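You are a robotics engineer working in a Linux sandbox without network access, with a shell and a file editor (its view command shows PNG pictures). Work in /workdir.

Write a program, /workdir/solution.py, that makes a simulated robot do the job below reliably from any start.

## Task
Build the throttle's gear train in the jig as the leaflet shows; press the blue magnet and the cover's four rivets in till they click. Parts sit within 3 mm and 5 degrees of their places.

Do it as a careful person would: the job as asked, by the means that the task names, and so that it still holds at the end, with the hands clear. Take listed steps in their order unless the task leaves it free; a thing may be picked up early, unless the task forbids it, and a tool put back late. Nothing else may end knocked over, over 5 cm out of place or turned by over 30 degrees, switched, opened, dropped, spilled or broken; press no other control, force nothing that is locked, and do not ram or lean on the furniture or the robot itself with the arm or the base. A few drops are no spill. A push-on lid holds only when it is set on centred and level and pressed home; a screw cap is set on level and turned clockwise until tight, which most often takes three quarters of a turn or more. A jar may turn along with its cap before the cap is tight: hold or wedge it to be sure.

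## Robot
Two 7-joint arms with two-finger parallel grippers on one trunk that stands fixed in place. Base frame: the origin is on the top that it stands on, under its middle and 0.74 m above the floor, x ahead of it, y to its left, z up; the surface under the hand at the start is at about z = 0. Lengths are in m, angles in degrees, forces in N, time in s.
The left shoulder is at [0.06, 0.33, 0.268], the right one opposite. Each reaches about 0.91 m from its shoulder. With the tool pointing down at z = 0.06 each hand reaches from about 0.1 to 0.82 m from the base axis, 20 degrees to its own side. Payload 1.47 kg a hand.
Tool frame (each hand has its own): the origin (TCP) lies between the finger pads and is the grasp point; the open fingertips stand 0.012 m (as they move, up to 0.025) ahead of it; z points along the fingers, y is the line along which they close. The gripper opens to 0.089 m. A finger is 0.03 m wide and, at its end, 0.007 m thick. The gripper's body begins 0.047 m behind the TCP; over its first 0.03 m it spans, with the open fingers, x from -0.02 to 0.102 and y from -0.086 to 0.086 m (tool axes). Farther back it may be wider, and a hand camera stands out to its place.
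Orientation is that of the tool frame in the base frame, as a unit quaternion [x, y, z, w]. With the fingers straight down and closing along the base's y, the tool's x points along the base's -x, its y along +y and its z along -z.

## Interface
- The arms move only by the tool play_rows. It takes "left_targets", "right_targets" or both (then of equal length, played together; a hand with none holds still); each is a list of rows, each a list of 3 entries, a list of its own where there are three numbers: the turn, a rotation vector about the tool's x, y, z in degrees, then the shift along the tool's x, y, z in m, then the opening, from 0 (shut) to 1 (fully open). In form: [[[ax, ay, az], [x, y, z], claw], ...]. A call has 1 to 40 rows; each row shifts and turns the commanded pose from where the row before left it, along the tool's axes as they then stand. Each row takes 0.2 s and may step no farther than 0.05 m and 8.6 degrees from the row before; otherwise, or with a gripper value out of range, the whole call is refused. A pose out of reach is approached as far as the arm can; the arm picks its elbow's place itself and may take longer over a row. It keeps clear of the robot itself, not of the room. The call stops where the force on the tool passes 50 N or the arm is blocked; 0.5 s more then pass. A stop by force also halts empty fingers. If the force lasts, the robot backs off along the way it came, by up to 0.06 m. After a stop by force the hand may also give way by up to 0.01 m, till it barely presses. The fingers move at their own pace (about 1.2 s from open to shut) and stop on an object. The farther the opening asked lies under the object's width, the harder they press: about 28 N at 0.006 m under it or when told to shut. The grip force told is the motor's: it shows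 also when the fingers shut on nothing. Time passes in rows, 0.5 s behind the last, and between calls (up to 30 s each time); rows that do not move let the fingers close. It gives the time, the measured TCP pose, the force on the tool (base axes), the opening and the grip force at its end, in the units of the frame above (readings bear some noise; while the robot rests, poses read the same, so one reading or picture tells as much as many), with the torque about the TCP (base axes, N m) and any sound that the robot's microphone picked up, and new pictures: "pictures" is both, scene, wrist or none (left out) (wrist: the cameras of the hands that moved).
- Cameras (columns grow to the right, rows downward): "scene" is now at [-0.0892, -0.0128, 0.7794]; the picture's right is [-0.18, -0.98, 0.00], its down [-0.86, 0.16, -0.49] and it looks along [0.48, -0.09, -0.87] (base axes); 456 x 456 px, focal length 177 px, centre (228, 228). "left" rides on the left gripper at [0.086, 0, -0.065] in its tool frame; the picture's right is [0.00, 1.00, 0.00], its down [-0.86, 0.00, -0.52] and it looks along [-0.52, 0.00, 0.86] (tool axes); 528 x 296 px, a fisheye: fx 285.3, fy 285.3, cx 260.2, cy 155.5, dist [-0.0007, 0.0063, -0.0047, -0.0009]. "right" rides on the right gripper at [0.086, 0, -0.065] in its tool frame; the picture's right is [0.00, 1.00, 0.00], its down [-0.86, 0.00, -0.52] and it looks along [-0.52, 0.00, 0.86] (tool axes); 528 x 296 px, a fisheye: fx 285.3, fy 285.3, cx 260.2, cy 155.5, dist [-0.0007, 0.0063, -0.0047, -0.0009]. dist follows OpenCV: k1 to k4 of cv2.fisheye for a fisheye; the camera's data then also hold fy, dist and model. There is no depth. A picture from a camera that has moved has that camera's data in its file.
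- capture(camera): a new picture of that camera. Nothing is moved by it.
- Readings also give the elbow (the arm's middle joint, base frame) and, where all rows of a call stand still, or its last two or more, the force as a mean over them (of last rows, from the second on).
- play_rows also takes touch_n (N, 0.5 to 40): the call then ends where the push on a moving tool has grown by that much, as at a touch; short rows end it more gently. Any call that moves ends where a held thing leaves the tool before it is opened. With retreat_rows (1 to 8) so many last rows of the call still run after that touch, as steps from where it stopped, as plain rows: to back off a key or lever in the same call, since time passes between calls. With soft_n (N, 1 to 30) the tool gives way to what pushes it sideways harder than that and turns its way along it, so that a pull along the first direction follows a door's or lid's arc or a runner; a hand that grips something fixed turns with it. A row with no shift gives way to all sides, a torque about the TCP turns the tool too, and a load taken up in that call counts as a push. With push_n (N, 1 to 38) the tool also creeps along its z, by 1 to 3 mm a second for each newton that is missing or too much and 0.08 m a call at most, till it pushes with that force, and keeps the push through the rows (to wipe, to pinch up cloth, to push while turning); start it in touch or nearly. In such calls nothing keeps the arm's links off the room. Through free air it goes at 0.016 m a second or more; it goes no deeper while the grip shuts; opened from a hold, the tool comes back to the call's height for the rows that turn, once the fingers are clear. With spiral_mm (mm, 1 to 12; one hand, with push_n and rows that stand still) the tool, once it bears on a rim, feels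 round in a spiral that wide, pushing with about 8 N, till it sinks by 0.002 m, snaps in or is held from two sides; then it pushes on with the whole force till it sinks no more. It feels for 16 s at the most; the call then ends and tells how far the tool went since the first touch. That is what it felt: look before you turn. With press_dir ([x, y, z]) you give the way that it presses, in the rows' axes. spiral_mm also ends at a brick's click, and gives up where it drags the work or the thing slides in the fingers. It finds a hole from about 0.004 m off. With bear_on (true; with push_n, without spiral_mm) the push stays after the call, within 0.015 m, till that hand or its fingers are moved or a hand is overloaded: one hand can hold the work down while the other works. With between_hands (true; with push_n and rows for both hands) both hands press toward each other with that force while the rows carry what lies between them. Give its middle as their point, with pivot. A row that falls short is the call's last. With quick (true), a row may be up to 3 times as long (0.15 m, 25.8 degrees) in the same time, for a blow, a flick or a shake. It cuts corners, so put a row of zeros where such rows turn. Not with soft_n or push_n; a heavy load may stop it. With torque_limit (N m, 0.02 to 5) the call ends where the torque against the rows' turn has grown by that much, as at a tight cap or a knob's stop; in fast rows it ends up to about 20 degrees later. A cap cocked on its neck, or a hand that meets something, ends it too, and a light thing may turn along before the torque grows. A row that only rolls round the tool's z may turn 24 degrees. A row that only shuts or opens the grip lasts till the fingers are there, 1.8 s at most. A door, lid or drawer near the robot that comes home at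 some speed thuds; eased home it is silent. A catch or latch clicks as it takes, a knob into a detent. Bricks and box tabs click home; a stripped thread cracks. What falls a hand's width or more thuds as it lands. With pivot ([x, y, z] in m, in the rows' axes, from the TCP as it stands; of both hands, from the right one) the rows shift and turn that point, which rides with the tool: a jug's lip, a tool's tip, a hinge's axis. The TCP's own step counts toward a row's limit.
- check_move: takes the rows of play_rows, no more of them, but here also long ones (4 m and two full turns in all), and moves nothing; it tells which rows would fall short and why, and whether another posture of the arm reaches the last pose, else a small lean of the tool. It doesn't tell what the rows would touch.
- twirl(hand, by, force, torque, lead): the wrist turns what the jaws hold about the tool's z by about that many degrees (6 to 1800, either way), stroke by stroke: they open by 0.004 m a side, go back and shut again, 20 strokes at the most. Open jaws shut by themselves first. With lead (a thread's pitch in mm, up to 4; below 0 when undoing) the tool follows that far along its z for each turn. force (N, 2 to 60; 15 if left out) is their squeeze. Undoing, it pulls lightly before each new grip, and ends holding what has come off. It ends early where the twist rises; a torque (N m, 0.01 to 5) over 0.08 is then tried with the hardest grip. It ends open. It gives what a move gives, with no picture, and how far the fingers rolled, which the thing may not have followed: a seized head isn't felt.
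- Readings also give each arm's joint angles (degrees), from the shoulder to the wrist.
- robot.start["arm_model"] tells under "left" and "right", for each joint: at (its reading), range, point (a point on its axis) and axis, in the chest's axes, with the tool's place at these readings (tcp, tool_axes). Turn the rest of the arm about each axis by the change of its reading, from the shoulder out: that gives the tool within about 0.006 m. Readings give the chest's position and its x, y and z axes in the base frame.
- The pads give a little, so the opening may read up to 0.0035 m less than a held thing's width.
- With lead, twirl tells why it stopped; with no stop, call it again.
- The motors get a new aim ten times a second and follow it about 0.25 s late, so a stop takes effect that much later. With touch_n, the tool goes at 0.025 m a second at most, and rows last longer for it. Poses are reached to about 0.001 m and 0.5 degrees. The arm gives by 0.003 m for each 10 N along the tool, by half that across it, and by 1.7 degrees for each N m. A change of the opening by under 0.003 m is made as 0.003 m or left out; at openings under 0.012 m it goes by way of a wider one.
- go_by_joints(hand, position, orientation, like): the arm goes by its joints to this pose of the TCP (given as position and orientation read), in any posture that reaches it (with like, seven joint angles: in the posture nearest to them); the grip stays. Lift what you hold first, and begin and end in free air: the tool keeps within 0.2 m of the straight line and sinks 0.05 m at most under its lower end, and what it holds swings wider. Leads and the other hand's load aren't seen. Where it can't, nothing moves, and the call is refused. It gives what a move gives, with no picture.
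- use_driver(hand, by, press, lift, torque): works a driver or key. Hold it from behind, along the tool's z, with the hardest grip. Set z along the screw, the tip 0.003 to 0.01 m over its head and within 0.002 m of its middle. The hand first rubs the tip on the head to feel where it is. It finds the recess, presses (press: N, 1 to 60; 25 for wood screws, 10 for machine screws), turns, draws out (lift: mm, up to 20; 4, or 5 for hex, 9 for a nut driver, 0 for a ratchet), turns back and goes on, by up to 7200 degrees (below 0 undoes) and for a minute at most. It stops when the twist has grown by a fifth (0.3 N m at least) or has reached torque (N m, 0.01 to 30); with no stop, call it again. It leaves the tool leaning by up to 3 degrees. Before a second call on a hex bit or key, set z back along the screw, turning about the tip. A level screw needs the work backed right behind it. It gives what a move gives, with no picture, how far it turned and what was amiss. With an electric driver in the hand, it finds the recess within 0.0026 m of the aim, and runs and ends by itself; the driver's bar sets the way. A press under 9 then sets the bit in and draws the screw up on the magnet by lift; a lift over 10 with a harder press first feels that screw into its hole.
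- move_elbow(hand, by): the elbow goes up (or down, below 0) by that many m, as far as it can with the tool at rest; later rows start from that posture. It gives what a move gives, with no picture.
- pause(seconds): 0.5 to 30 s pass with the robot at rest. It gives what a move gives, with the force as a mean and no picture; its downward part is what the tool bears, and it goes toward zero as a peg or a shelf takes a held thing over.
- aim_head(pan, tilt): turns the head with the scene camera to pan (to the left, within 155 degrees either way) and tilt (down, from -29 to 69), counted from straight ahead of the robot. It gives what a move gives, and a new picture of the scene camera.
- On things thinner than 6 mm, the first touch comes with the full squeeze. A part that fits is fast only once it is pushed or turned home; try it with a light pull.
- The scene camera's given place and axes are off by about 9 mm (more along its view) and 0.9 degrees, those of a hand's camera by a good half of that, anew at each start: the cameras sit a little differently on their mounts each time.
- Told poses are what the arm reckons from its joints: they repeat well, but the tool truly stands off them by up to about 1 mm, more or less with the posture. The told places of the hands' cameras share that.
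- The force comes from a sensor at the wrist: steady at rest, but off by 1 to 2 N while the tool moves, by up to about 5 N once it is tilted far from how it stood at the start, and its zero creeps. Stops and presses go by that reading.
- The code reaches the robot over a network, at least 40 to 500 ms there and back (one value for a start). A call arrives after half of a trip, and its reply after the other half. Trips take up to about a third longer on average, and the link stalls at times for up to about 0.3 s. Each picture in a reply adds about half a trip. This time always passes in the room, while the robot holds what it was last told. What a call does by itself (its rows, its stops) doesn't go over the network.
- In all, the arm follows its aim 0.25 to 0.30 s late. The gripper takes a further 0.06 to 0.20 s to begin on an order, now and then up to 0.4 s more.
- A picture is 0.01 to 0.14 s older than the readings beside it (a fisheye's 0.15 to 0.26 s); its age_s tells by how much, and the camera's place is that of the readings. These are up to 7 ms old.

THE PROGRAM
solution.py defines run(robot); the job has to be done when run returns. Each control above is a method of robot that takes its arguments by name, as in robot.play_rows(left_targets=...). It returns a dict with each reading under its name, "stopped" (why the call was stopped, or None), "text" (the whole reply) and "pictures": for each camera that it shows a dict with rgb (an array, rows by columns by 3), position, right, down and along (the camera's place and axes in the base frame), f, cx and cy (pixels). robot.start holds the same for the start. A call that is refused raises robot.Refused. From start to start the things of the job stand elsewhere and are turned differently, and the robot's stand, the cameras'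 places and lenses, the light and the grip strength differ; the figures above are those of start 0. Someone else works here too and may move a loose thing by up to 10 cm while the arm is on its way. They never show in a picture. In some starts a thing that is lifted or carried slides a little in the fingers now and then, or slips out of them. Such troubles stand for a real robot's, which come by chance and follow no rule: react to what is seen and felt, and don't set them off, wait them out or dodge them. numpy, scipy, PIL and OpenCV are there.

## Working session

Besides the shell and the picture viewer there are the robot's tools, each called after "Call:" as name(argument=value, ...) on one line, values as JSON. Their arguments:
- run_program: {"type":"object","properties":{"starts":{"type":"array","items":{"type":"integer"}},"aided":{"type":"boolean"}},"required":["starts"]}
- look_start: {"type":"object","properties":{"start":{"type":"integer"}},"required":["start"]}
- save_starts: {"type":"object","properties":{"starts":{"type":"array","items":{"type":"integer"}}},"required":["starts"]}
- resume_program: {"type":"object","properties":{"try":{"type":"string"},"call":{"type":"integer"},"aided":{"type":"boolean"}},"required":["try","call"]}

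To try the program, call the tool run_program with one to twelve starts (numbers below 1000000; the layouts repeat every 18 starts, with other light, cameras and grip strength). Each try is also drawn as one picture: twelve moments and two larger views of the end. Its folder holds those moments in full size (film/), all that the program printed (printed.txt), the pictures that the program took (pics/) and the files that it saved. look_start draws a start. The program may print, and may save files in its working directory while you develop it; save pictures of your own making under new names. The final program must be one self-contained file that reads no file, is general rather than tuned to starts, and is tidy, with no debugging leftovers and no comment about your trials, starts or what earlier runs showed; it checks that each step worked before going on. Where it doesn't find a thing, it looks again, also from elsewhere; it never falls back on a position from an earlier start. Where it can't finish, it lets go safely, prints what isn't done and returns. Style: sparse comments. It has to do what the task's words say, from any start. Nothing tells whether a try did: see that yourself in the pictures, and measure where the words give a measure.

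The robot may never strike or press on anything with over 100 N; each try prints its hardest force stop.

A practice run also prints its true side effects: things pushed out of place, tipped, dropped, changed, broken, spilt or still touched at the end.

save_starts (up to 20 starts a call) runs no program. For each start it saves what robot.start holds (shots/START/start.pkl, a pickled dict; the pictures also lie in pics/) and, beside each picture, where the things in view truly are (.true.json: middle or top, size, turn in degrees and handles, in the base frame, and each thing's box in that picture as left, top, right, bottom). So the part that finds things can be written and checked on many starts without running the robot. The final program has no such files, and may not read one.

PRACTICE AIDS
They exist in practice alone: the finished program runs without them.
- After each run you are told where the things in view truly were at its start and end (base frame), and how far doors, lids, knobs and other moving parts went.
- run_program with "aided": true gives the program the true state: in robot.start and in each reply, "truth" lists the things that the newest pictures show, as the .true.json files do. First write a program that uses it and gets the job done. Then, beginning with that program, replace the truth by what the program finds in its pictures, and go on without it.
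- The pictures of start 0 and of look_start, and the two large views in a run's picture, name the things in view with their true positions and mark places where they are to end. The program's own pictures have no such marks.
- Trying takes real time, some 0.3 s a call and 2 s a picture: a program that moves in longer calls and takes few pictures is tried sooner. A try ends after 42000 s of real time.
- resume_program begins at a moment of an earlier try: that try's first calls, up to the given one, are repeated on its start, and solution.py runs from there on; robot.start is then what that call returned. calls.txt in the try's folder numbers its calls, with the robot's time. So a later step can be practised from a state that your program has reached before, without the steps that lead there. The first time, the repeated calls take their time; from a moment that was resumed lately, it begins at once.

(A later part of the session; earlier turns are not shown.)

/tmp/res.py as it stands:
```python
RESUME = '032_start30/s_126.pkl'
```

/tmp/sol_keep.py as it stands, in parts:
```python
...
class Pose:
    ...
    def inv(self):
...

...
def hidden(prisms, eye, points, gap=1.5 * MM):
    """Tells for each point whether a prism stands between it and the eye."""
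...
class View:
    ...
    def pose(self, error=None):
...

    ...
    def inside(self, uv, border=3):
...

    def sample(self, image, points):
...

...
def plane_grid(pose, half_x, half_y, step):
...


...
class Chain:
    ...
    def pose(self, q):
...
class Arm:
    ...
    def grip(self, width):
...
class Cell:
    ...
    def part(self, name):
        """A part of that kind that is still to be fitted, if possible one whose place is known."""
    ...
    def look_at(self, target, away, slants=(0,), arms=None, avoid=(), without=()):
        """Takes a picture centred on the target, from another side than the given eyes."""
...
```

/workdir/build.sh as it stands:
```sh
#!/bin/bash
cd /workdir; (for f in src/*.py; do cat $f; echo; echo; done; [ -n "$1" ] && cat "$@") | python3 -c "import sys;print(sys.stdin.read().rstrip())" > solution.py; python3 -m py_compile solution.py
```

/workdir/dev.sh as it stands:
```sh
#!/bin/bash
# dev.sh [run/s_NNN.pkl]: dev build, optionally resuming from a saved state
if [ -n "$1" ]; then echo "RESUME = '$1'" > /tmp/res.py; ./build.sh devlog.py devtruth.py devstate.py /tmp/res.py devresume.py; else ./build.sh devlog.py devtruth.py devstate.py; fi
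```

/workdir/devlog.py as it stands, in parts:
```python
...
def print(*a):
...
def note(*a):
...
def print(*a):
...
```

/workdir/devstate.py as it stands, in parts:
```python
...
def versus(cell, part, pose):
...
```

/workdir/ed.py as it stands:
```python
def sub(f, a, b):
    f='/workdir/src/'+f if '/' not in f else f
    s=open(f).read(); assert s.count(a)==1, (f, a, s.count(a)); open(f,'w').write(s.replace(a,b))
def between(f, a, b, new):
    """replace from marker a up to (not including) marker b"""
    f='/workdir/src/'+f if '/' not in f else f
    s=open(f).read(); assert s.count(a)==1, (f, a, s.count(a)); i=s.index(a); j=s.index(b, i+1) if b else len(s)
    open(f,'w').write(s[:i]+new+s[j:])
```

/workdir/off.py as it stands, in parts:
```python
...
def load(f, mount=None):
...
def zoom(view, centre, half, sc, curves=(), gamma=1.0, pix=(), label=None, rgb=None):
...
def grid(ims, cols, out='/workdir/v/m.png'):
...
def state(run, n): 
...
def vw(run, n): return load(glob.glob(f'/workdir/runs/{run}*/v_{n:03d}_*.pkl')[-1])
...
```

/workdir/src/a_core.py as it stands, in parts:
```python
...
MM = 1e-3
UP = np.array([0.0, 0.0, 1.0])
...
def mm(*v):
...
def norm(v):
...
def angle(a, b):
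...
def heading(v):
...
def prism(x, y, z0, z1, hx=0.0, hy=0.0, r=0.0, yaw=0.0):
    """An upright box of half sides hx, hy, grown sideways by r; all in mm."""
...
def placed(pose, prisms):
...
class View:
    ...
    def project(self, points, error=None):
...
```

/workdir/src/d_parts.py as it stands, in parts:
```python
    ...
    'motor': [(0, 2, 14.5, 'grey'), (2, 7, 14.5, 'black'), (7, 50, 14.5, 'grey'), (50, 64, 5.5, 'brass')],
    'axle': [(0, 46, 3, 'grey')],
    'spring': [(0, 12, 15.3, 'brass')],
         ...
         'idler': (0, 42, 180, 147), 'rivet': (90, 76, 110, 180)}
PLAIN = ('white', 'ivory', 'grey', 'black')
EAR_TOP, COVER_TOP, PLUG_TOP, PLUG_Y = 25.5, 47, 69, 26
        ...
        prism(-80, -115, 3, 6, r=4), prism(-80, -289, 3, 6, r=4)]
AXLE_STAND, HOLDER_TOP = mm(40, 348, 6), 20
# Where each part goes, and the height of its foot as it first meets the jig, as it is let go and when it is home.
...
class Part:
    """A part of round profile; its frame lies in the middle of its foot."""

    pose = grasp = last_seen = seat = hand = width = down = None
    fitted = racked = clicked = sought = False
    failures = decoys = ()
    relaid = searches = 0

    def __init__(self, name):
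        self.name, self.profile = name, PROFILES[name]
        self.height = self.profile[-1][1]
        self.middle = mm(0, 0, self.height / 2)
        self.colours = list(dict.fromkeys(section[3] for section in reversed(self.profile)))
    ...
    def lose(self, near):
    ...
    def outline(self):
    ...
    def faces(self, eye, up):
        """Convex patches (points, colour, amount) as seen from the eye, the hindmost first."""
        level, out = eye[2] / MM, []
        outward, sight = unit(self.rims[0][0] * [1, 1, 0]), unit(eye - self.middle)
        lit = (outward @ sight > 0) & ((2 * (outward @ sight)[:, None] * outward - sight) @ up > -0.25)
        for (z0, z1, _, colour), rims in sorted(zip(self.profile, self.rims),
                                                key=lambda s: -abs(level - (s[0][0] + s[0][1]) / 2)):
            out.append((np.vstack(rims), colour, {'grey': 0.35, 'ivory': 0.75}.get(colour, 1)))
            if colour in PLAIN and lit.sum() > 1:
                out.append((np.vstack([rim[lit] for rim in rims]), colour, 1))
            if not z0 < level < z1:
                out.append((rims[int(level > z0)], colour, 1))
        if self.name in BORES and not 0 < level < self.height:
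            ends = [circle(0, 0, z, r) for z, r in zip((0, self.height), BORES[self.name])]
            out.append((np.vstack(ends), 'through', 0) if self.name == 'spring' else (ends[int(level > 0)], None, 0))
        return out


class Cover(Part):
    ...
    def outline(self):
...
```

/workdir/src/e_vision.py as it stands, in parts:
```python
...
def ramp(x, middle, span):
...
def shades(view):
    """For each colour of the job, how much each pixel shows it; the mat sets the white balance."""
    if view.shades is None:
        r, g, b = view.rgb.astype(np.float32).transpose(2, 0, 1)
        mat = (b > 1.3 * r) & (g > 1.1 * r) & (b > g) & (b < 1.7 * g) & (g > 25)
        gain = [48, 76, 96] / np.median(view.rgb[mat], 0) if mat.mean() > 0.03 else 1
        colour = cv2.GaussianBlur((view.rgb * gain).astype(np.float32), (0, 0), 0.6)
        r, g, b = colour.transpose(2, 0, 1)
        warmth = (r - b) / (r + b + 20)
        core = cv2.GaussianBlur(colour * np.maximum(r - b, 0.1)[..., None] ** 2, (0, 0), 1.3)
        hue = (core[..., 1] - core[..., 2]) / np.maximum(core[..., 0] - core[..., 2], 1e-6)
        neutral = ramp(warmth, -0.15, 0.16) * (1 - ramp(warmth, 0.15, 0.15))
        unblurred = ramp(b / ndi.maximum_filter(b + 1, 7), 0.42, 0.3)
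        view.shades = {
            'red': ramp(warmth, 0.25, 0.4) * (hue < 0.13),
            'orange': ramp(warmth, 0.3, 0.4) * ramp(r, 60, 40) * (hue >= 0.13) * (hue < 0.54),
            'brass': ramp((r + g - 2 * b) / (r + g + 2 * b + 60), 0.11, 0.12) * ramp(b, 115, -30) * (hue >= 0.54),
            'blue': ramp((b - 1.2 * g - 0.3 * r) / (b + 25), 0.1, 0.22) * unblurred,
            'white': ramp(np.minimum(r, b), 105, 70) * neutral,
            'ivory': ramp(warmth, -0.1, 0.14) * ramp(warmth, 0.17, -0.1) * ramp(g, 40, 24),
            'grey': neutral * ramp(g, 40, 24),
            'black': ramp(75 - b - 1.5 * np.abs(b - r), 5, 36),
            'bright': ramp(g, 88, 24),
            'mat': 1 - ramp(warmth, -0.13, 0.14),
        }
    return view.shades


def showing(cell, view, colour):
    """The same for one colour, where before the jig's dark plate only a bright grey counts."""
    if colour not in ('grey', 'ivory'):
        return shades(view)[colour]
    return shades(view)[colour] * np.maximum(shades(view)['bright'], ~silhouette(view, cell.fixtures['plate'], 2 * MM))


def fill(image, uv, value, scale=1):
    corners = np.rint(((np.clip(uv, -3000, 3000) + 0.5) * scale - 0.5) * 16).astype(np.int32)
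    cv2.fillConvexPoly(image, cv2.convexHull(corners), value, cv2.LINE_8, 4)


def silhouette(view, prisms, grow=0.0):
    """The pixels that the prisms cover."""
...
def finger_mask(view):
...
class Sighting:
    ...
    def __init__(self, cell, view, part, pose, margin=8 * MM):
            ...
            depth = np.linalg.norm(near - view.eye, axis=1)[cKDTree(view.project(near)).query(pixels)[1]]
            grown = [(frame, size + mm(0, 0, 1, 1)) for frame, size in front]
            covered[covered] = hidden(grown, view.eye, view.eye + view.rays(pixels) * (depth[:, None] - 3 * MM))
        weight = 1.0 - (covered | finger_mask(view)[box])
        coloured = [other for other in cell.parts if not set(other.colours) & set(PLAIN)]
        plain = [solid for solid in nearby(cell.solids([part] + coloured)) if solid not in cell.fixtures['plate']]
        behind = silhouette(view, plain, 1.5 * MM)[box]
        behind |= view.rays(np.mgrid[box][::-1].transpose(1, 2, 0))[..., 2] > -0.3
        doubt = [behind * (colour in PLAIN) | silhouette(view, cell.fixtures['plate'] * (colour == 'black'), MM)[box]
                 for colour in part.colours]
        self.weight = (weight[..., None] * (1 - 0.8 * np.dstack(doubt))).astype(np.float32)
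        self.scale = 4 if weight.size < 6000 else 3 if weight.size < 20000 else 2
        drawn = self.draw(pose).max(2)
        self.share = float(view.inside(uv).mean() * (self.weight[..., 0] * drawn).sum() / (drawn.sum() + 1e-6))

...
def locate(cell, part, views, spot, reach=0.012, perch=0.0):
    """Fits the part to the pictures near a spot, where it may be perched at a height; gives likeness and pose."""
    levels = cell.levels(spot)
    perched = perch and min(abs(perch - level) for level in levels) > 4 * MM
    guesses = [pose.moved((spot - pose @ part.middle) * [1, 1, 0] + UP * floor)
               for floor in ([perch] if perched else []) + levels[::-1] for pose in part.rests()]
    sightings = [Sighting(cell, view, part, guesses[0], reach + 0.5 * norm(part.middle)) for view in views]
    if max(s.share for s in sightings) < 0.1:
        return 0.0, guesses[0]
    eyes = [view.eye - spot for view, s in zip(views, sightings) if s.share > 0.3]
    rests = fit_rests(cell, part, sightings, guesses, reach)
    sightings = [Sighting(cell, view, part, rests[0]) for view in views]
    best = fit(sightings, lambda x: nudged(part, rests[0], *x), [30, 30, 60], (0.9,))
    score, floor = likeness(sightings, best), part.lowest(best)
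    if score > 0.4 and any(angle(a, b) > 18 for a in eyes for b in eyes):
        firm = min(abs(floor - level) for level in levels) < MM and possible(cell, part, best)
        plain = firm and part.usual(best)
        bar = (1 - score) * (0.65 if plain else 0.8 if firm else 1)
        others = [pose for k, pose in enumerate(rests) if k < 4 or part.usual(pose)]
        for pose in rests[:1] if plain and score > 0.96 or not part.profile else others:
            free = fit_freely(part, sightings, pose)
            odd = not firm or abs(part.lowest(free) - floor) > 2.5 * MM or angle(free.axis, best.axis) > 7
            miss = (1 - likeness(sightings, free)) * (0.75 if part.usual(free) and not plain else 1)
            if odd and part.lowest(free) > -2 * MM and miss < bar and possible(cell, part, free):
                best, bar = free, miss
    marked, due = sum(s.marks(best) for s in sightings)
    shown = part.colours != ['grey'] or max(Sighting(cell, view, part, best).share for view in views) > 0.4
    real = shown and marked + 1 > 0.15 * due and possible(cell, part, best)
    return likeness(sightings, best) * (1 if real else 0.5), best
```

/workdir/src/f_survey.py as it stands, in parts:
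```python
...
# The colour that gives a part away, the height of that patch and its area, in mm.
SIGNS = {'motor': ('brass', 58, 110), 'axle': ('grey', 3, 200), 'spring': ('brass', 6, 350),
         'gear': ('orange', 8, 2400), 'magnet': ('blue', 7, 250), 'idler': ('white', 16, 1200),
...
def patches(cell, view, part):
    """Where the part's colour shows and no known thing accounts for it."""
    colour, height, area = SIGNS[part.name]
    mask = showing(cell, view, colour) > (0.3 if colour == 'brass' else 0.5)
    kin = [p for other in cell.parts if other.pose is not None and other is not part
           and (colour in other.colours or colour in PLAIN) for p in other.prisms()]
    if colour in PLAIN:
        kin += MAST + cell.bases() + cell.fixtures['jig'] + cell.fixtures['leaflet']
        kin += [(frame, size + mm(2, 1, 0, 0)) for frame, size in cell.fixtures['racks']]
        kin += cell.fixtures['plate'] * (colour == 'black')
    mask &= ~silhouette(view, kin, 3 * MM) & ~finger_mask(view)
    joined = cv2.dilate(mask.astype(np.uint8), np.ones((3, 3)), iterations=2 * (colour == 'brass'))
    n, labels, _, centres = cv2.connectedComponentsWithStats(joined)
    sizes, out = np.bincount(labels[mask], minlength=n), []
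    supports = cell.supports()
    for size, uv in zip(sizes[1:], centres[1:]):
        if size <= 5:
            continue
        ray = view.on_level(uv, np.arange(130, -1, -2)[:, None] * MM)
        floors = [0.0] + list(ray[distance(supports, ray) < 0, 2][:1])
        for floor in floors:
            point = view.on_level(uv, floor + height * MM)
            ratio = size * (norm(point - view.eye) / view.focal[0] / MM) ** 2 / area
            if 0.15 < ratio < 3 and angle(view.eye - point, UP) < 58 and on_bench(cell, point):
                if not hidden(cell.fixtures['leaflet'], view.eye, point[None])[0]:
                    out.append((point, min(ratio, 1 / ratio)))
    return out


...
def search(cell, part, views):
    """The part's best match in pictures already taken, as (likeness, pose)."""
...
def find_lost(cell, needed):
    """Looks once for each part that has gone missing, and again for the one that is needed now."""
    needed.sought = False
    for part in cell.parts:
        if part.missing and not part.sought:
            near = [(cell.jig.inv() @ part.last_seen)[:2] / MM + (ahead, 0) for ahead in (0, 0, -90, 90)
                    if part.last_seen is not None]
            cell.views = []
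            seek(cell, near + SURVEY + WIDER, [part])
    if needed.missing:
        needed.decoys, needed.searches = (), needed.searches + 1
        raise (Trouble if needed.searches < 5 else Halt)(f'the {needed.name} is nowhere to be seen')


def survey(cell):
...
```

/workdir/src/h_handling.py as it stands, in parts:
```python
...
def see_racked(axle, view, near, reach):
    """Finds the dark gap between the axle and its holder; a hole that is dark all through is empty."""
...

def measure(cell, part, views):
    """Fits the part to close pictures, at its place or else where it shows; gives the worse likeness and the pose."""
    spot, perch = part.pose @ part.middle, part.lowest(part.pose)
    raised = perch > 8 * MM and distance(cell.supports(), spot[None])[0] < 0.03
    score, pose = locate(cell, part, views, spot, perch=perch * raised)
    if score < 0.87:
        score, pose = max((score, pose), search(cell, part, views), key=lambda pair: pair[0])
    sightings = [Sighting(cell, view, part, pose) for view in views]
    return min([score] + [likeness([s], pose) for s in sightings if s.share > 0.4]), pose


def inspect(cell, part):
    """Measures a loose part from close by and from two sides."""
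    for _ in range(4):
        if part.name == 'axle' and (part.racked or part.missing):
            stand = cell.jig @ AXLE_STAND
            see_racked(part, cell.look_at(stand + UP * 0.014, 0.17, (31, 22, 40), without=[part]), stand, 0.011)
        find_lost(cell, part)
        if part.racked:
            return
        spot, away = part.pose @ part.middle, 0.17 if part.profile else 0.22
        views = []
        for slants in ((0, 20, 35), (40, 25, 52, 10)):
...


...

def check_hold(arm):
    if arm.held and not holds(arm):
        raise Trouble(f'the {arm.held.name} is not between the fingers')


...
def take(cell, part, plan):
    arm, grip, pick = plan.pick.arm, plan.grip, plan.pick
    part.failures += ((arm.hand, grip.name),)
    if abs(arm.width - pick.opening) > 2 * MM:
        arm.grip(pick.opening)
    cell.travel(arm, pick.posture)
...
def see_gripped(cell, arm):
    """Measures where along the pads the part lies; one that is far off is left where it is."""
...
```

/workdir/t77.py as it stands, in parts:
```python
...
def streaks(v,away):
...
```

View /workdir/v/m.png

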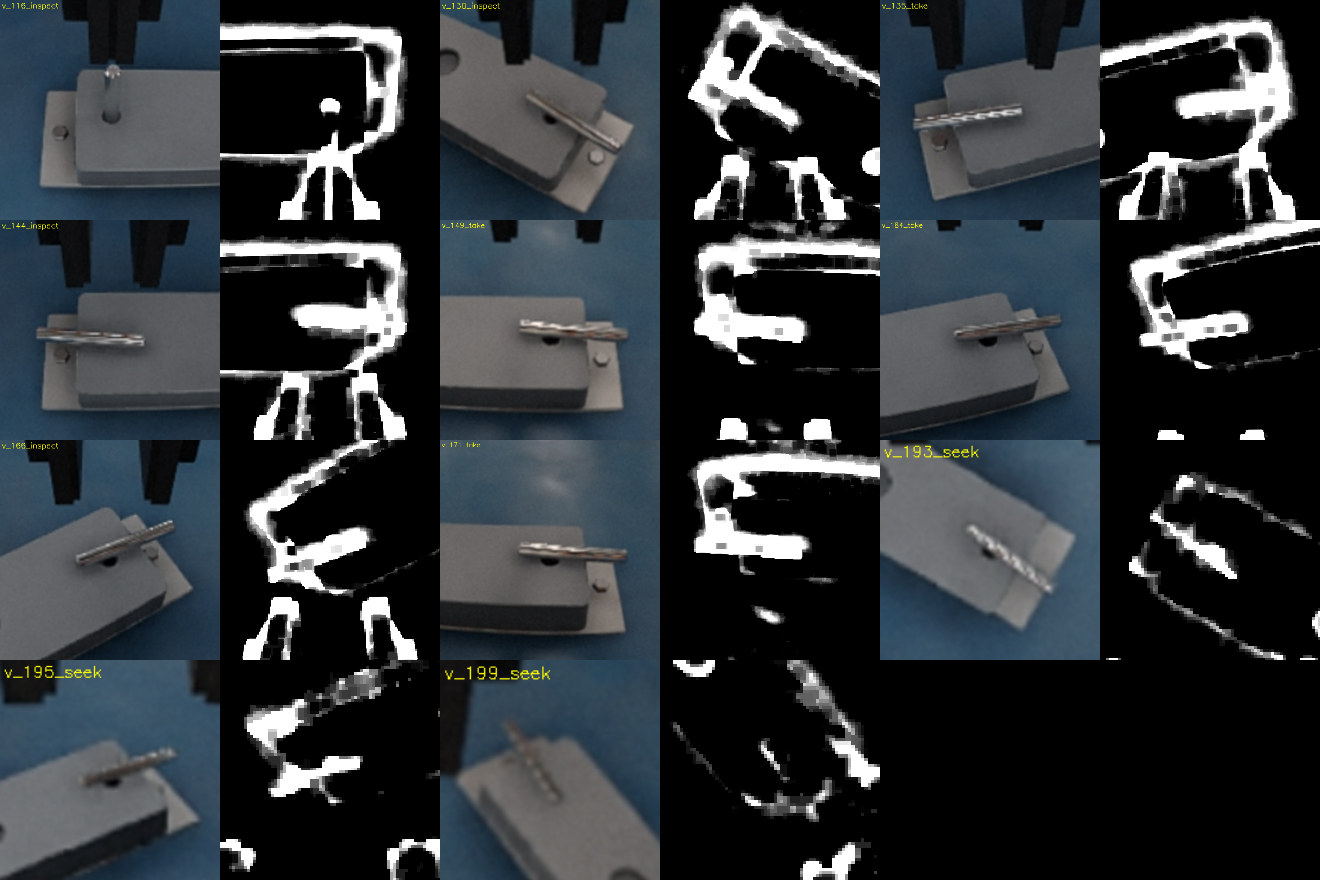

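```bash
cd /workdir && cp -r src /tmp/src_053 && python3 - <<'E'
from ed import *
sub('d_parts.py',"'axle': [(0, 46, 3, 'grey')],","'axle': [(0, 46, 3, 'steel')],")
sub('d_parts.py',"PLAIN = ('white', 'ivory', 'grey', 'black')","PLAIN = ('white', 'ivory', 'grey', 'steel', 'black')")
sub('d_parts.py',"{'grey': 0.35, 'ivory': 0.75}","{'grey': 0.35, 'steel': 0.35, 'ivory': 0.75}")
sub('d_parts.py',"AXLE_STAND, HOLDER_TOP =","RACK_TOPS = [prism(40, 312.6, 19.5, 20, 19, 44, 3), prism(-80, -202, 19.5, 20, 14, 72, 3)]\nAXLE_STAND, HOLDER_TOP =")
sub('f_survey.py',"'axle': ('grey', 3, 200)","'axle': ('steel', 3, 200)")
sub('e_vision.py',"""            'grey': neutral * ramp(g, 40, 24),
""","""            'grey': neutral * ramp(g, 40, 24),
            'streaked': cv2.morphologyEx(ramp(slope, 0.07, 0.05), cv2.MORPH_CLOSE, np.ones((3, 3))),
""")
sub('e_vision.py',"""        view.shades = {
""","""        slope = np.hypot(*np.gradient(cv2.GaussianBlur(view.light, (0, 0), 0.6)))
        view.shades = {
""")
between('e_vision.py','def showing(','def fill(','''def rack_tops(cell, view, colour):
    """The pixels of the racks' smooth tops, where steel shows by its streaks."""
    return silhouette(view, placed(cell.jig, RACK_TOPS * (colour == 'steel')))


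def showing(cell, view, colour):
    """The same for one colour, where before the jig's dark plate only a bright grey counts."""
    shade = shades(view)
    if colour not in ('grey', 'steel', 'ivory'):
        return shade[colour]
    plain = shade.get(colour, shade['grey'])
    plain = plain * np.maximum(shade['bright'], ~silhouette(view, cell.fixtures['plate'], 2 * MM))
    return np.where(rack_tops(cell, view, colour), shade['streaked'], plain)


''')
sub('e_vision.py',"""        doubt = [behind * (colour in PLAIN) | silhouette(view, cell.fixtures['plate'] * (colour == 'black'), MM)[box]
                 for colour in part.colours]
""","""        doubt = [behind * (colour in PLAIN) & ~rack_tops(cell, view, colour)[box]
                 | silhouette(view, cell.fixtures['plate'] * (colour == 'black'), MM)[box] for colour in part.colours]
""")
sub('e_vision.py',"part.colours != ['grey']","part.colours != ['steel']")
sub('f_survey.py',"""        kin += [(frame, size + mm(2, 1, 0, 0)) for frame, size in cell.fixtures['racks']]
        kin += cell.fixtures['plate'] * (colour == 'black')
""","""        kin += cell.fixtures['plate'] * (colour == 'black')
        racks = [(frame, size + mm(2, 1, 0, 0)) for frame, size in cell.fixtures['racks']]
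        mask &= ~silhouette(view, racks, 3 * MM) | rack_tops(cell, view, colour)
""")
E
grep -n "def prism" -A8 src/a_core.py
cat > t78.py <<'E'
from off import *
import off
off.note=lambda *a: None
run='053_start1063'; cell=state(run,128); st=cell.jig@AXLE_STAND; axle=cell.part('axle')
ims=[]; true=np.array([0.349,0.255,0.023])
ks=[116,121,130,135,144,149,158,164,166,171,175,184,193,195,199]
for k in ks:
    v=vw(run,k); away=norm(v.eye-st); h=int(0.05/away*v.focal[0])
    c,r=v.project(st+UP*0.02).astype(int)
    s,p=search(cell,axle,[v])
    print(k,round(float(s),2),p and (np.round((p@axle.middle-true)/MM,1),round(angle(p.axis,UP)),round(heading(p.axis))))
    m=showing(cell,v,'steel')*(0.4+0.6*rack_tops(cell,v,'steel'))
    m=np.pad(m,h)[r:r+2*h,c:c+2*h][::-1,::-1]
    if k in ks[::2]+[195]:
        ims.append(cv2.resize(zoom(v,st+UP*0.02,h,2.5,curves=[p@axle.outline()] if p else [],label=f'{v.name} {s:.2f}'),(220,220)))
        ims.append(cv2.resize((np.dstack([m]*3)*255).astype(np.uint8),(220,220),interpolation=cv2.INTER_NEAREST))
grid(ims,6)
E
python3 t78.py
```

```text
105:def prism(x, y, z0, z1, hx=0.0, hy=0.0, r=0.0, yaw=0.0):
106-    """An upright box of half sides hx, hy, grown sideways by r; all in mm."""
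107-    return Pose(mm(x, y, (z0 + z1) / 2), turn(UP, yaw)), mm(hx, hy, (z1 - z0) / 2, r)
108-
109-
110-def placed(pose, prisms):
111-    return [(pose @ frame, size) for frame, size in prisms]
112-
113-
116 0.35 (array([-10.7, -93.4,   0. ]), 90, 0)
121 0.59 (array([-14.4, -67.3,   0. ]), 90, 167)
130 0.82 (array([0.6, 1.7, 0. ]), 90, -96)
135 0.88 (array([1.2, 0.4, 0. ]), 90, -96)
144 0.87 (array([-1.8, -0.8,  0. ]), 90, -95)
149 0.78 (array([-1.1,  0.4,  0. ]), 90, -96)
158 0.79 (array([-1.4,  0.3,  0. ]), 90, 84)
164 0.73 (array([-0.2, -1.1,  0. ]), 90, -95)
166 0.81 (array([-0.6, -0.6,  0. ]), 90, -96)
171 0.77 (array([-0.6,  0.1,  0. ]), 90, -95)
175 0.78 (array([-1.2,  0.6,  0. ]), 90, -96)
184 0.35 (array([ 11.5, -93.4,   0. ]), 90, 1)
193 0.0 None
195 0.77 (array([ 1.5, -0.1,  0. ]), 90, 89)
199 0.76 (array([ 21.7, -37.7,   0. ]), 90, 91)
```

View /workdir/v/m.png

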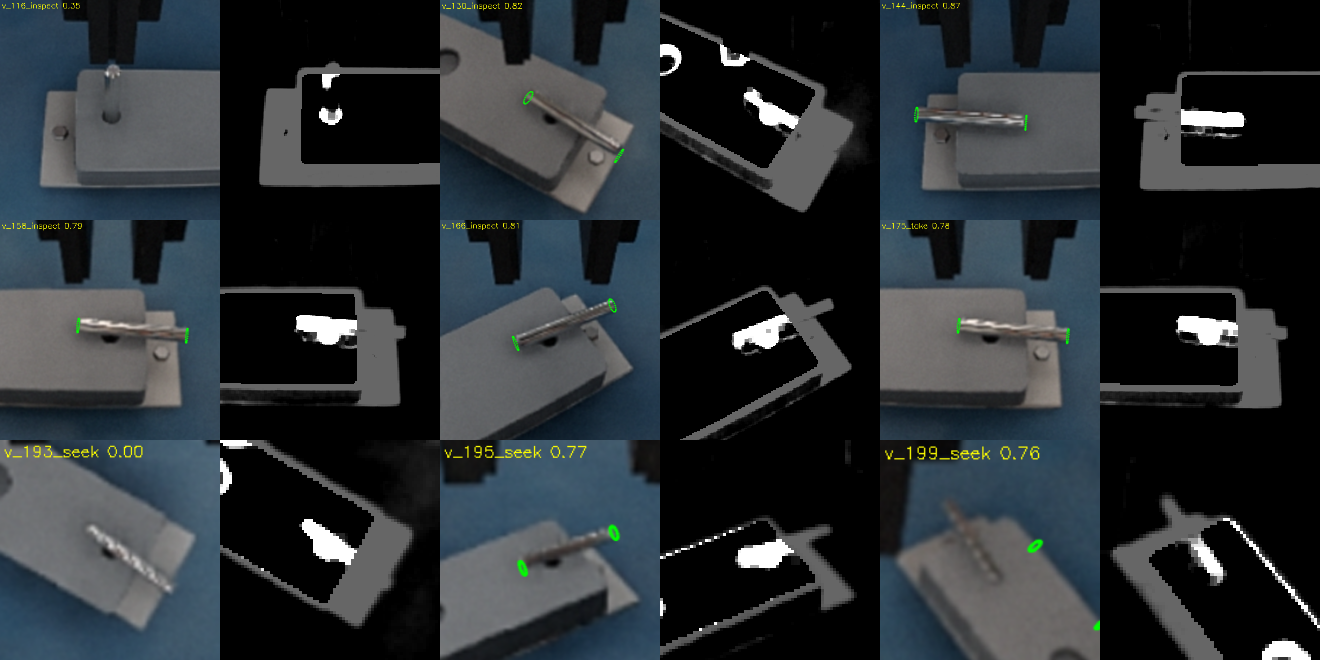

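```bash
cd /workdir && python3 - <<'E'
from ed import *
sub('e_vision.py',"""    return silhouette(view, placed(cell.jig, RACK_TOPS * (colour == 'steel')))
""","""    tops = silhouette(view, placed(cell.jig, RACK_TOPS * (colour == 'steel')))
    return cv2.erode(tops.astype(np.uint8), np.ones((5, 5))) > 0
""")
sub('d_parts.py',"prism(40, 312.6, 19.5, 20, 19, 44, 3), prism(-80, -202, 19.5, 20, 14, 72, 3)","prism(40, 312.6, 19.5, 20, 23, 48), prism(-80, -202, 19.5, 20, 18, 76)")
sub('f_survey.py',"if not hidden(cell.fixtures['leaflet'], view.eye, point[None])[0]:","if not hidden(cell.fixtures['leaflet'] + cell.fixtures['racks'], view.eye, point[None])[0]:")
E
python3 t78.py
cat > t79.py <<'E'
# phantoms: best axle match in pictures where it stands in its hole or is already fitted
from off import *
import off
off.note=lambda *a: None
ims=[]; S=[]
for d in sorted(glob.glob('runs/04[49]_*'))+['runs/053_start1061']:
    run=d.split('/')[1]; n=[int(l.split()[2]) for l in open(d+'/log.txt') if l.startswith('# STATE') and 'axle' in l][0]
    cell=state(run,n); st=cell.jig@AXLE_STAND; axle=cell.part('axle'); axle.lose(st)
    fs=[f for f in sorted(glob.glob(d+'/v_*.pkl')) if int(f.split('/v_')[1][:3])>n][:1]
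    v=load(fs[0]); s,p=search(cell,axle,[v]); S.append(round(float(s),2))
    if s>0.5: ims.append(cv2.resize(zoom(v,p@axle.middle,80,2.5,curves=[p@axle.outline()],label=f'{run[-4:]} {v.name} {s:.2f}'),(260,260)))
print(S)
if ims: grid(ims,5)
E
python3 t79.py
```

```text
116 0.33 (array([-28.3, -22. ,   0. ]), 90, 90)
121 0.69 (array([-21.8, -35.2,   0. ]), 90, -109)
130 0.82 (array([0.9, 1.7, 0. ]), 90, -97)
135 0.88 (array([1.2, 0.3, 0. ]), 90, -96)
144 0.87 (array([-1.8, -0.8,  0. ]), 90, -95)
149 0.78 (array([-1.1,  0.5,  0. ]), 90, -95)
158 0.79 (array([-1.4,  0.3,  0. ]), 90, -95)
164 0.73 (array([-0.2, -1.3,  0. ]), 90, -94)
166 0.81 (array([-0.6, -0.4,  0. ]), 90, 84)
171 0.77 (array([-0.7,  0.2,  0. ]), 90, -94)
175 0.78 (array([-1.2,  0.6,  0. ]), 90, 84)
184 0.79 (array([-0.8,  0.5,  0. ]), 90, -96)
193 0.71 (array([ 0.6, -0.9,  0. ]), 90, 79)
195 0.77 (array([ 1.2, -0. ,  0. ]), 90, 90)
199 0.91 (array([-1.4,  0.4,  0. ]), 90, -94)
[0.58, 0.35, 0.74, 0.4, 0.84, 0.31, 0.33, 0.39, 0.75, 0.46, 0.34, 0.61, 0.33]
```

View /workdir/v/m.png

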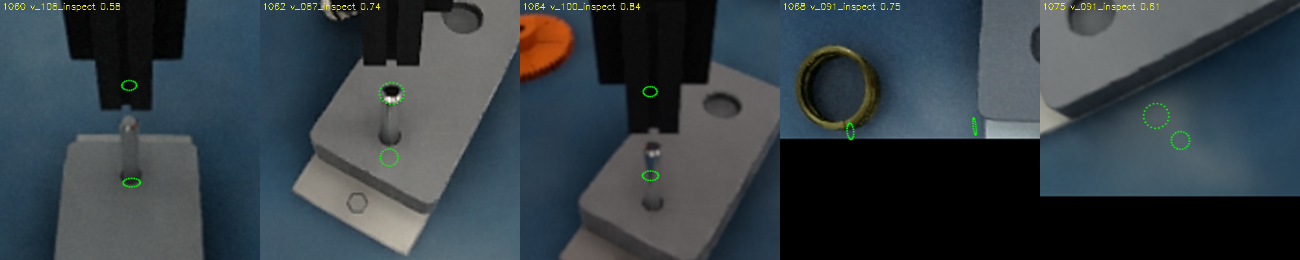

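```bash
cd /workdir && python3 - <<'E'
from ed import *
sub('e_vision.py',"""    tops = silhouette(view, placed(cell.jig, RACK_TOPS * (colour == 'steel')))
    return cv2.erode(tops.astype(np.uint8), np.ones((5, 5))) > 0
""","""    if colour != 'steel':
        return np.zeros(view.grey.shape, bool)
    return ndi.binary_erosion(silhouette(view, placed(cell.jig, RACK_TOPS)) & ~finger_mask(view), np.ones((5, 5)))
""")
sub('d_parts.py',"fitted = racked = clicked = sought = False","fitted = racked = clicked = sought = missed = False")
sub('h_handling.py',"if part.name == 'axle' and (part.racked or part.missing):","if part.name == 'axle' and (part.racked or part.missing and not part.missed):")
sub('h_handling.py',"""    part.failures += ((arm.hand, grip.name),)
""","""    part.failures += ((arm.hand, grip.name),)
    part.missed = True
""")
sub('h_handling.py',"""    check_hold(arm)
    see_gripped(cell, arm)
""","""    check_hold(arm)
    part.missed = False
    see_gripped(cell, arm)
""")
sub('f_survey.py',"needed.decoys, needed.searches = (), needed.searches + 1","needed.decoys, needed.missed, needed.searches = (), False, needed.searches + 1")
E
cat > t80.py <<'E'
# racks seen from above, rectified on their tops
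from off import *
ims=[]
for run in ('049_start1069','044_start1062','049_start1066'):
    d='runs/'+run; cell=state(run,int(sorted(glob.glob(d+'/s_*.pkl'))[0][-7:-4])); V=[load(f) for f in sorted(glob.glob(d+'/v_0*survey.pkl'))]
    for c in ((40,312.6),(-80,-202)):
        p=cell.jig@mm(*c,20); v=min((v for v in V if v.inside(v.project(p),50)),key=lambda v:angle(v.eye-p,UP))
        g=plane_grid(cell.jig@Pose(mm(*c,20)),0.035,0.1,0.25*MM)
        im=np.dstack([v.sample(v.rgb[...,k].astype(np.float32),g) for k in range(3)]).astype(np.uint8)
        im=np.clip(im*1.5,0,255).astype(np.uint8)
        for k in range(0,801,40): im[135:146,k]=(255,0,0) if k!=400 else (0,255,0)
        ims.append(im[:,:,::-1].copy())
cv2.imwrite('v/m.png',np.vstack([np.hstack(ims[k:k+2]) for k in (0,2,4)]))
E
python3 t80.py
```

```text
(no output)
```

View /workdir/v/m.png

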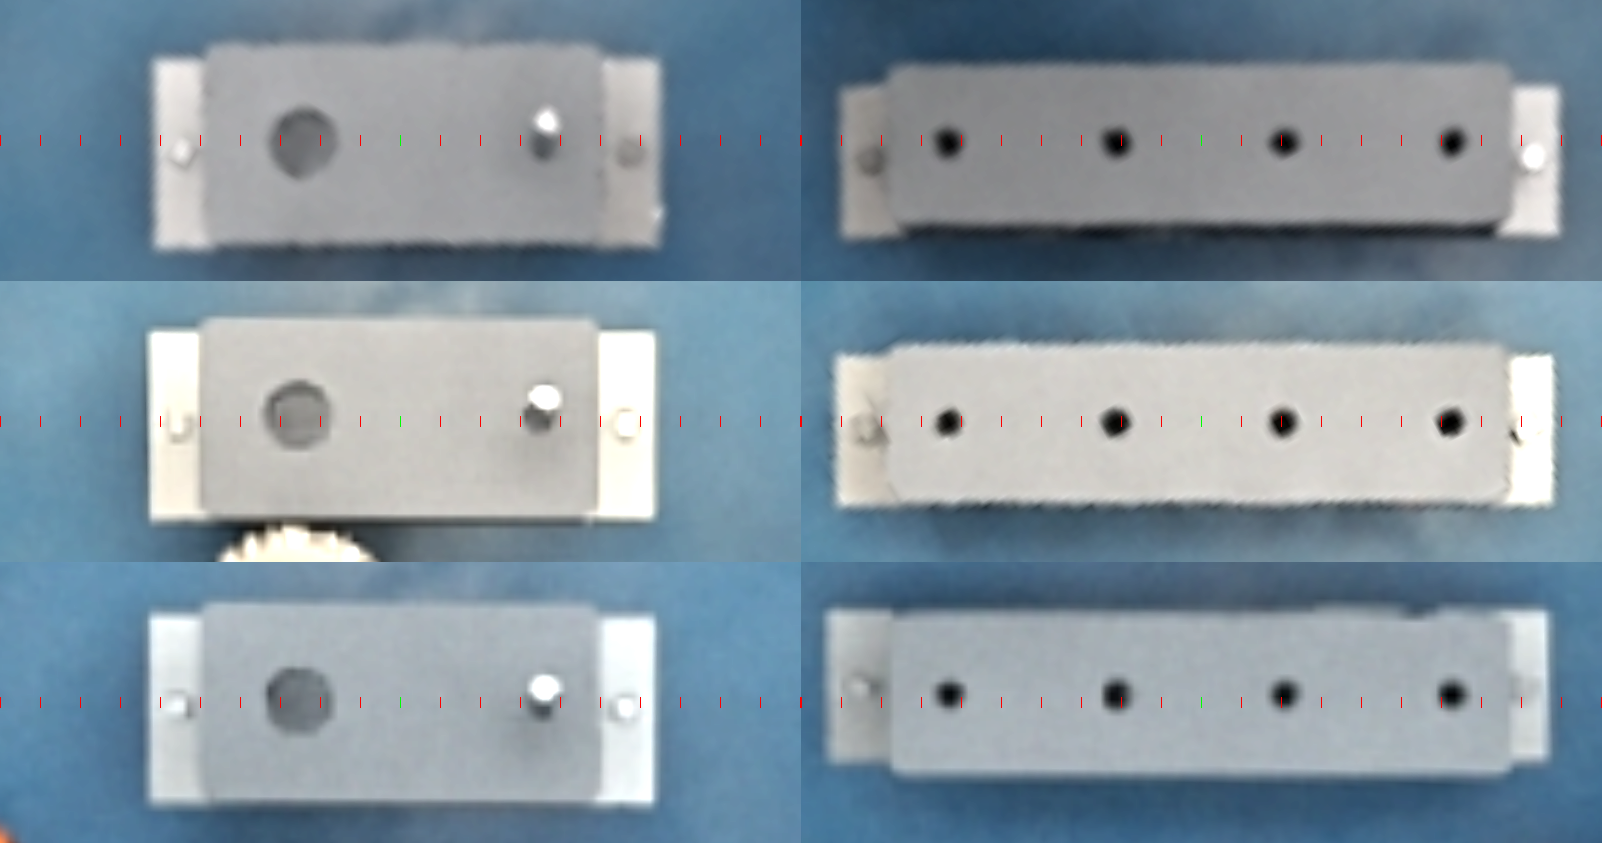

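```bash
cd /workdir && python3 - <<'E'
from ed import *
sub('e_vision.py',"""    return ndi.binary_erosion(silhouette(view, placed(cell.jig, RACK_TOPS)) & ~finger_mask(view), np.ones((5, 5)))
""","""    tops, holes = (silhouette(view, placed(cell.jig, prisms)) for prisms in (RACK_TOPS, RACK_HOLES))
    return ndi.binary_erosion(tops & ~holes & ~finger_mask(view), np.ones((5, 5)))
""")
sub('d_parts.py',"AXLE_STAND, HOLDER_TOP =","RACK_HOLES = [prism(x, y, 19.5, 20, r=r) for x, y, r in\n              [(40, 287.6, 9), (40, 348, 4)] + [(-80, y, 4) for y in (-265, -223, -181, -139)]]\nAXLE_STAND, HOLDER_TOP =")
E
python3 t78.py
cat > t81.py <<'E'
# axle phantoms on the racks, in any picture taken after the axle was fitted or in the survey
from off import *
import off
from multiprocessing import Pool
off.note=lambda *a: None
def one(d):
    run=d.split('/')[1]; n=int(sorted(glob.glob(d+'/s_*.pkl'))[0][-7:-4]); cell=state(run,n); axle=cell.part('axle'); axle.lose(axle.pose.p)
    V=[load(f) for f in sorted(glob.glob(d+'/v_0*survey.pkl'))]; out=[]
    for W in [V]+[[v] for v in V]:
        s,p=search(cell,axle,W)
        if s>0.5: out.append((len(W),round(float(s),2),np.round(cell.jig.inv()@(p@axle.middle)/MM).astype(int).tolist()))
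    return run,out
if __name__=='__main__':
    with Pool(2) as p:
        for r in p.imap(one,sorted(glob.glob('runs/04[49]_*'))): print(*r,flush=True)
E
timeout 500 python3 t81.py
```

```text
116 0.0 None
121 0.35 (array([-21.9, -35.6,   0. ]), 90, -108)
130 0.85 (array([0.3, 1.6, 0. ]), 90, -96)
135 0.85 (array([1.2, 0.4, 0. ]), 90, -96)
144 0.85 (array([-1.8, -0.8,  0. ]), 90, -95)
149 0.87 (array([-1.5,  0.4,  0. ]), 90, -96)
158 0.88 (array([-1.8,  0.3,  0. ]), 90, -96)
164 0.84 (array([-0.6, -1.1,  0. ]), 90, 85)
166 0.91 (array([-0.8, -0.5,  0. ]), 90, -96)
171 0.87 (array([-1.3,  0.1,  0. ]), 90, 84)
175 0.88 (array([-1.6,  0.6,  0. ]), 90, -96)
184 0.89 (array([-1.2,  0.5,  0. ]), 90, 83)
193 0.38 (array([-1.7,  0.1,  0. ]), 90, -96)
195 0.81 (array([0.3, 0.3, 0. ]), 90, 88)
199 0.18 (array([-261.5,  354.7,  -20. ]), 90, 24)
044_start1060 [(6, 0.55, [-142, 31, 3]), (1, 0.73, [72, 323, 18]), (1, 0.73, [-12, 118, 15]), (1, 0.7, [44, 354, 23]), (1, 0.68, [-45, 271, 3]), (1, 0.56, [-182, -196, 3])]
044_start1061 [(6, 0.63, [-119, 325, 3]), (1, 0.64, [-121, 323, 3]), (1, 0.66, [-62, 330, 3]), (1, 0.62, [-195, 60, 3]), (1, 0.52, [-1, 359, 3]), (1, 0.66, [-98, 349, 3])]
044_start1062 [(6, 0.56, [73, 309, 3]), (1, 0.65, [-136, 273, 3]), (1, 0.73, [73, 325, 3]), (1, 0.55, [-36, 148, 3]), (1, 0.62, [-158, 22, 3]), (1, 0.64, [70, 57, 35])]
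044_start1063 [(1, 0.54, [65, 94, 3]), (1, 0.6, [-157, 24, 3]), (1, 0.61, [-28, -182, 3]), (1, 0.78, [-64, -207, 23])]
044_start1064 [(1, 0.78, [69, 95, 3])]
044_start1065 [(1, 0.53, [68, 78, 3]), (1, 0.62, [69, -95, 3]), (1, 0.63, [-80, 72, 3]), (1, 0.59, [-2, -162, 3]), (1, 0.56, [-183, -195, 3])]
049_start1066 [(6, 0.51, [-213, -223, 3]), (1, 0.64, [-7, 310, 3]), (1, 0.64, [-79, 71, 3]), (1, 0.64, [-152, 28, 3]), (1, 0.65, [-3, -162, 3]), (1, 0.66, [-219, -224, 3])]
049_start1067 [(1, 0.73, [34, 347, 43]), (1, 0.68, [-17, 121, 3]), (1, 0.6, [-150, 27, 3]), (1, 0.58, [-2, -163, 3]), (1, 0.63, [-174, -151, 3])]
049_start1068 [(6, 0.54, [-148, 253, 3]), (1, 0.64, [-146, 259, 3]), (1, 0.76, [-19, 119, 3]), (1, 0.66, [40, 351, 23]), (1, 0.58, [-232, -223, 3])]
049_start1069 [(6, 0.52, [-79, 148, 3]), (1, 0.57, [-163, 198, 3]), (1, 0.66, [69, 281, 3]), (1, 0.66, [-79, 126, 3]), (1, 0.66, [-158, 23, 3]), (1, 0.58, [-30, -183, 3]), (1, 0.64, [-42, -139, 3])]
049_start1071 [(6, 0.63, [-17, -171, 3]), (1, 0.6, [-147, 282, 3]), (1, 0.6, [5, 321, 23]), (1, 0.73, [-17, 122, 3]), (1, 0.61, [-156, 14, 3]), (1, 0.78, [70, 95, 3])]
049_start1075 [(6, 0.65, [73, 327, 3]), (1, 0.71, [-62, 236, 3]), (1, 0.7, [73, 325, 3]), (1, 0.71, [-19, 121, 3]), (1, 0.67, [-282, 34, 3]), (1, 0.53, [-146, -194, 3])]
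```

```bash
cd /workdir && python3 - <<'E'
from ed import *
sub('h_handling.py',"""        if part.name == 'axle' and (part.racked or part.missing and not part.missed):
            stand = cell.jig @ AXLE_STAND
            see_racked(part, cell.look_at(stand + UP * 0.014, 0.17, (31, 22, 40), without=[part]), stand, 0.011)
""","""        if part.name == 'axle' and (part.racked or part.missing):
            see_holder(cell, part)
""")
sub('h_handling.py',"def measure(cell, part, views):",'''def see_holder(cell, axle):
    """Looks for the axle in its hole, unless the fingers have just missed it there, and then on top of the holder."""
    stand = cell.jig @ AXLE_STAND
    view = cell.look_at(stand + UP * 0.014, 0.17, (31, 22, 40), without=[axle])
    if axle.racked or not axle.missed:
        see_racked(axle, view, stand, 0.011)
    if axle.missing:
        score, pose = search(cell, axle, [view])
        note('holder', round(score, 2), pose and versus(cell, axle, pose))
        if score > 0.7:
            axle.pose = pose


def measure(cell, part, views):''')
E
cat devresume.py; sed -n 126,131p runs/053_start1063/calls.txt | cut -c1-120; ./dev.sh /workdir/runs/053_start1063/s_128.pkl
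```

```text
def run(robot):
    cell = load_state(robot, '/workdir/runs/' + RESUME)
    done = [p.name for p in cell.parts if p.fitted]
    for name in ORDER[len(done):][:globals().get('ONLY', 99)]:
        fit_part(cell, name)
    withdraw(cell)
126 291.9 s play_rows
127 293.3 s play_rows
128 296.0 s play_rows
129 297.7 s go_by_joints
130 298.0 s capture
131 300.9 s play_rows
```

```bash
cd /workdir && printf "RESUME = '053_start1063/s_128.pkl'\nONLY = 2\n" > /tmp/res.py && ./build.sh devlog.py devtruth.py devstate.py /tmp/res.py devresume.py && tail -12 solution.py
```

```text
    T = [t for t in cell.readings.get('truth') or [] if TRUE_NAMES.get(t['name']) == part.name]
    if not T: return None
    t = min(T, key=lambda t: norm(np.array(t['centre']) - c))
    return f"{np.round(arm.pose.R.T @ (t['centre'] - c) / MM, 1)} tilt {t['tilt']}/{angle(pose.axis, UP):.0f}"
RESUME = '053_start1063/s_128.pkl'
ONLY = 2
def run(robot):
    cell = load_state(robot, '/workdir/runs/' + RESUME)
    done = [p.name for p in cell.parts if p.fitted]
    for name in ORDER[len(done):][:globals().get('ONLY', 99)]:
        fit_part(cell, name)
    withdraw(cell)
```

Call:
resume_program(try="053_start1063", call=128, aided=true)

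```text
start 1063: the program ran to its end; ended at 509 s after 101 calls; force stops 0; side effects: none; picture: runs/054_start1063/film.png
truly, at the start (base frame, m): drive motor middle [0.23, 0.006, 0.032], turned 37.0 degrees; idler axle middle [0.35, 0.245, 0.029], turned -90.0 degrees; throttle gear middle [0.185, 0.085, 0.008], turned 38.0 degrees; idler gear middle [0.274, 0.064, 0.014], turned -43.0 degrees; gear cover middle [0.395, -0.278, 0.035], turned -31.0 degrees; magnet rotor middle [0.226, -0.123, 0.007], turned -19.0 degrees; push rivet middle [0.304, -0.422, 0.007], turned -35.0 degrees; push rivet middle [0.112, -0.095, 0.007], turned 82.0 degrees; push rivet middle [0.277, -0.506, 0.007], turned 177.0 degrees; push rivet middle [0.136, 0.015, 0.007], turned 13.0 degrees; gear train leaflet middle [0.621, -0.003, 0.133], turned -92.0 degrees
truly, at the end (base frame, m): drive motor middle [0.31, -0.041, 0.074], turned -9.0 degrees; idler axle middle [0.31, -0.067, 0.095], turned -147.0 degrees; coil spring middle [0.311, -0.103, 0.084], turned -105.0 degrees; throttle gear middle [0.185, 0.085, 0.008], turned 38.0 degrees; idler gear middle [0.451, 0.029, 0.014], turned -58.0 degrees; gear cover middle [0.395, -0.278, 0.035], turned -31.0 degrees; magnet rotor middle [0.226, -0.123, 0.007], turned -19.0 degrees; push rivet middle [0.304, -0.422, 0.007], turned -35.0 degrees; push rivet middle [0.112, -0.095, 0.007], turned 82.0 degrees; push rivet middle [0.277, -0.506, 0.007], turned 177.0 degrees; push rivet middle [0.136, 0.015, 0.007], turned 13.0 degrees
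axle: the axle is not between the fingers
```

```bash
cd /workdir && grep "^#" runs/054_start1063/log.txt | cut -c1-170 | head -70
```

```text
# STATE 128 axle
# racked 0.76 -0.08 err [-1.3 -8.7  6. ] tilt 0/90 yaw 0/-6.0
# plan right (6, 0) 1.4 [ 0.  0. 49.] 18 [0. 0. 1.]
# racked 0.19 0.62 err [  0.4 -12.4   6. ] tilt 0/90 yaw 0/-6.0
# axle: the axle is not between the fingers
# STATE 140 axle
# holder 0.87 err [-0.3 -0.8  0. ] tilt 90/90 yaw -95/-6.0
# inspect axle 0.84 err [-0.8 -0.4  0. ] tilt 90/90 yaw 83/-6.0
# plan left (6, 6) 10.4 [-23.4   0.   51.5] 18 [0. 0. 1.]
# hover axle 0.92 0.63 [-0.88  1.19  0.  ] err [-1.7  0.8  0. ] tilt 90/90 yaw 83/-6.0 True
# gripped v_159_see_gripped axle 0.91 0.52 [-0.1  0.  -0. ] TRUE [ 0.8 -0.6 -0.1] tilt 90/90
# held v_163_insert axle 0.47 0.03 [ 6.  0. -0.] 0.57 TRUE [ 1.5 -0.7  0.5] tilt 180/0
# down axle [ 0.5 -0.4 13.4]
# spiral axle [ 1.  -4.   0.2]
# in TRUE [ 0.1 -0.7 -1.3] tilt 178/2
# seated axle 0.48 0.01 [([0.6, 34.9, 95.0], 180, -147.0)]
# press touch axle [ 0.1 -0.6 -0.3]
# press end [ 0.1 -0.6 -0.3] [0.3 0.  0.7] 0
# pressed [([0.6, 34.9, 95.0], 180, -147.0)]
# STATE 178 spring
# inspect idler 0.98 err [-1.2  1.3 -0.5] tilt 0/0 yaw 0/-43.0
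# relay idler left (14, 0) 0.6 48 [0.45 0.03 0.  ] 0
# hover idler 0.99 1.0 [0.15 0.14 0.  ] err [-1.   1.5 -0.5] tilt 0/0 yaw 0/-43.0 True
# gripped v_189_see_gripped idler 0.95 0.43 [-0.3 -0.   0. ] TRUE [ 1.   0.7 -0.5] tilt 0/0
# held v_192_lay idler 0.91 0.42 [ 0. -0. -0.] 0.74 TRUE [ 0.8  0.2 -0.5] tilt 0/0
# STATE 196 spring
# inspect spring 0.91 err [-1.1  1.4  0. ] tilt 0/0 yaw 2/-87.0
# plan left (31, 0) 3.2 [ 0.   0.  27.3] 43 [0. 0. 1.]
# hover spring 0.91 1.0 [0.08 0.2  0.  ] err [-1.1  1.6  0. ] tilt 0/0 yaw 2/-87.0 True
# gripped v_207_see_gripped spring 0.91 0.79 [-0.3 -0.   0. ] TRUE [ 1.2  0.4 -0. ] tilt 0/0
# jig 48 [0.21 0.31 0.11 0.04] 0.31
# held v_211_insert spring 0.88 0.79 [ 0.  -0.  -0.1] 0.71 TRUE [ 1.8  0.2 -1. ] tilt 0/0
# down spring [ 0.4 -0.9 -0.2]
# in TRUE [ 1.6  0.4 -0.1] tilt 0/0
# seated spring 0.85 0.81 [([1.6, -1.1, 84.0], 0, -105.0)]
# press touch spring [ 0.3 -0.  -0.4]
# press end [ 0.3 -0.  -0.4] [-0.4 -0.5  0.5] 0
# pressed [([1.6, -1.1, 84.0], 0, -105.0)]
```

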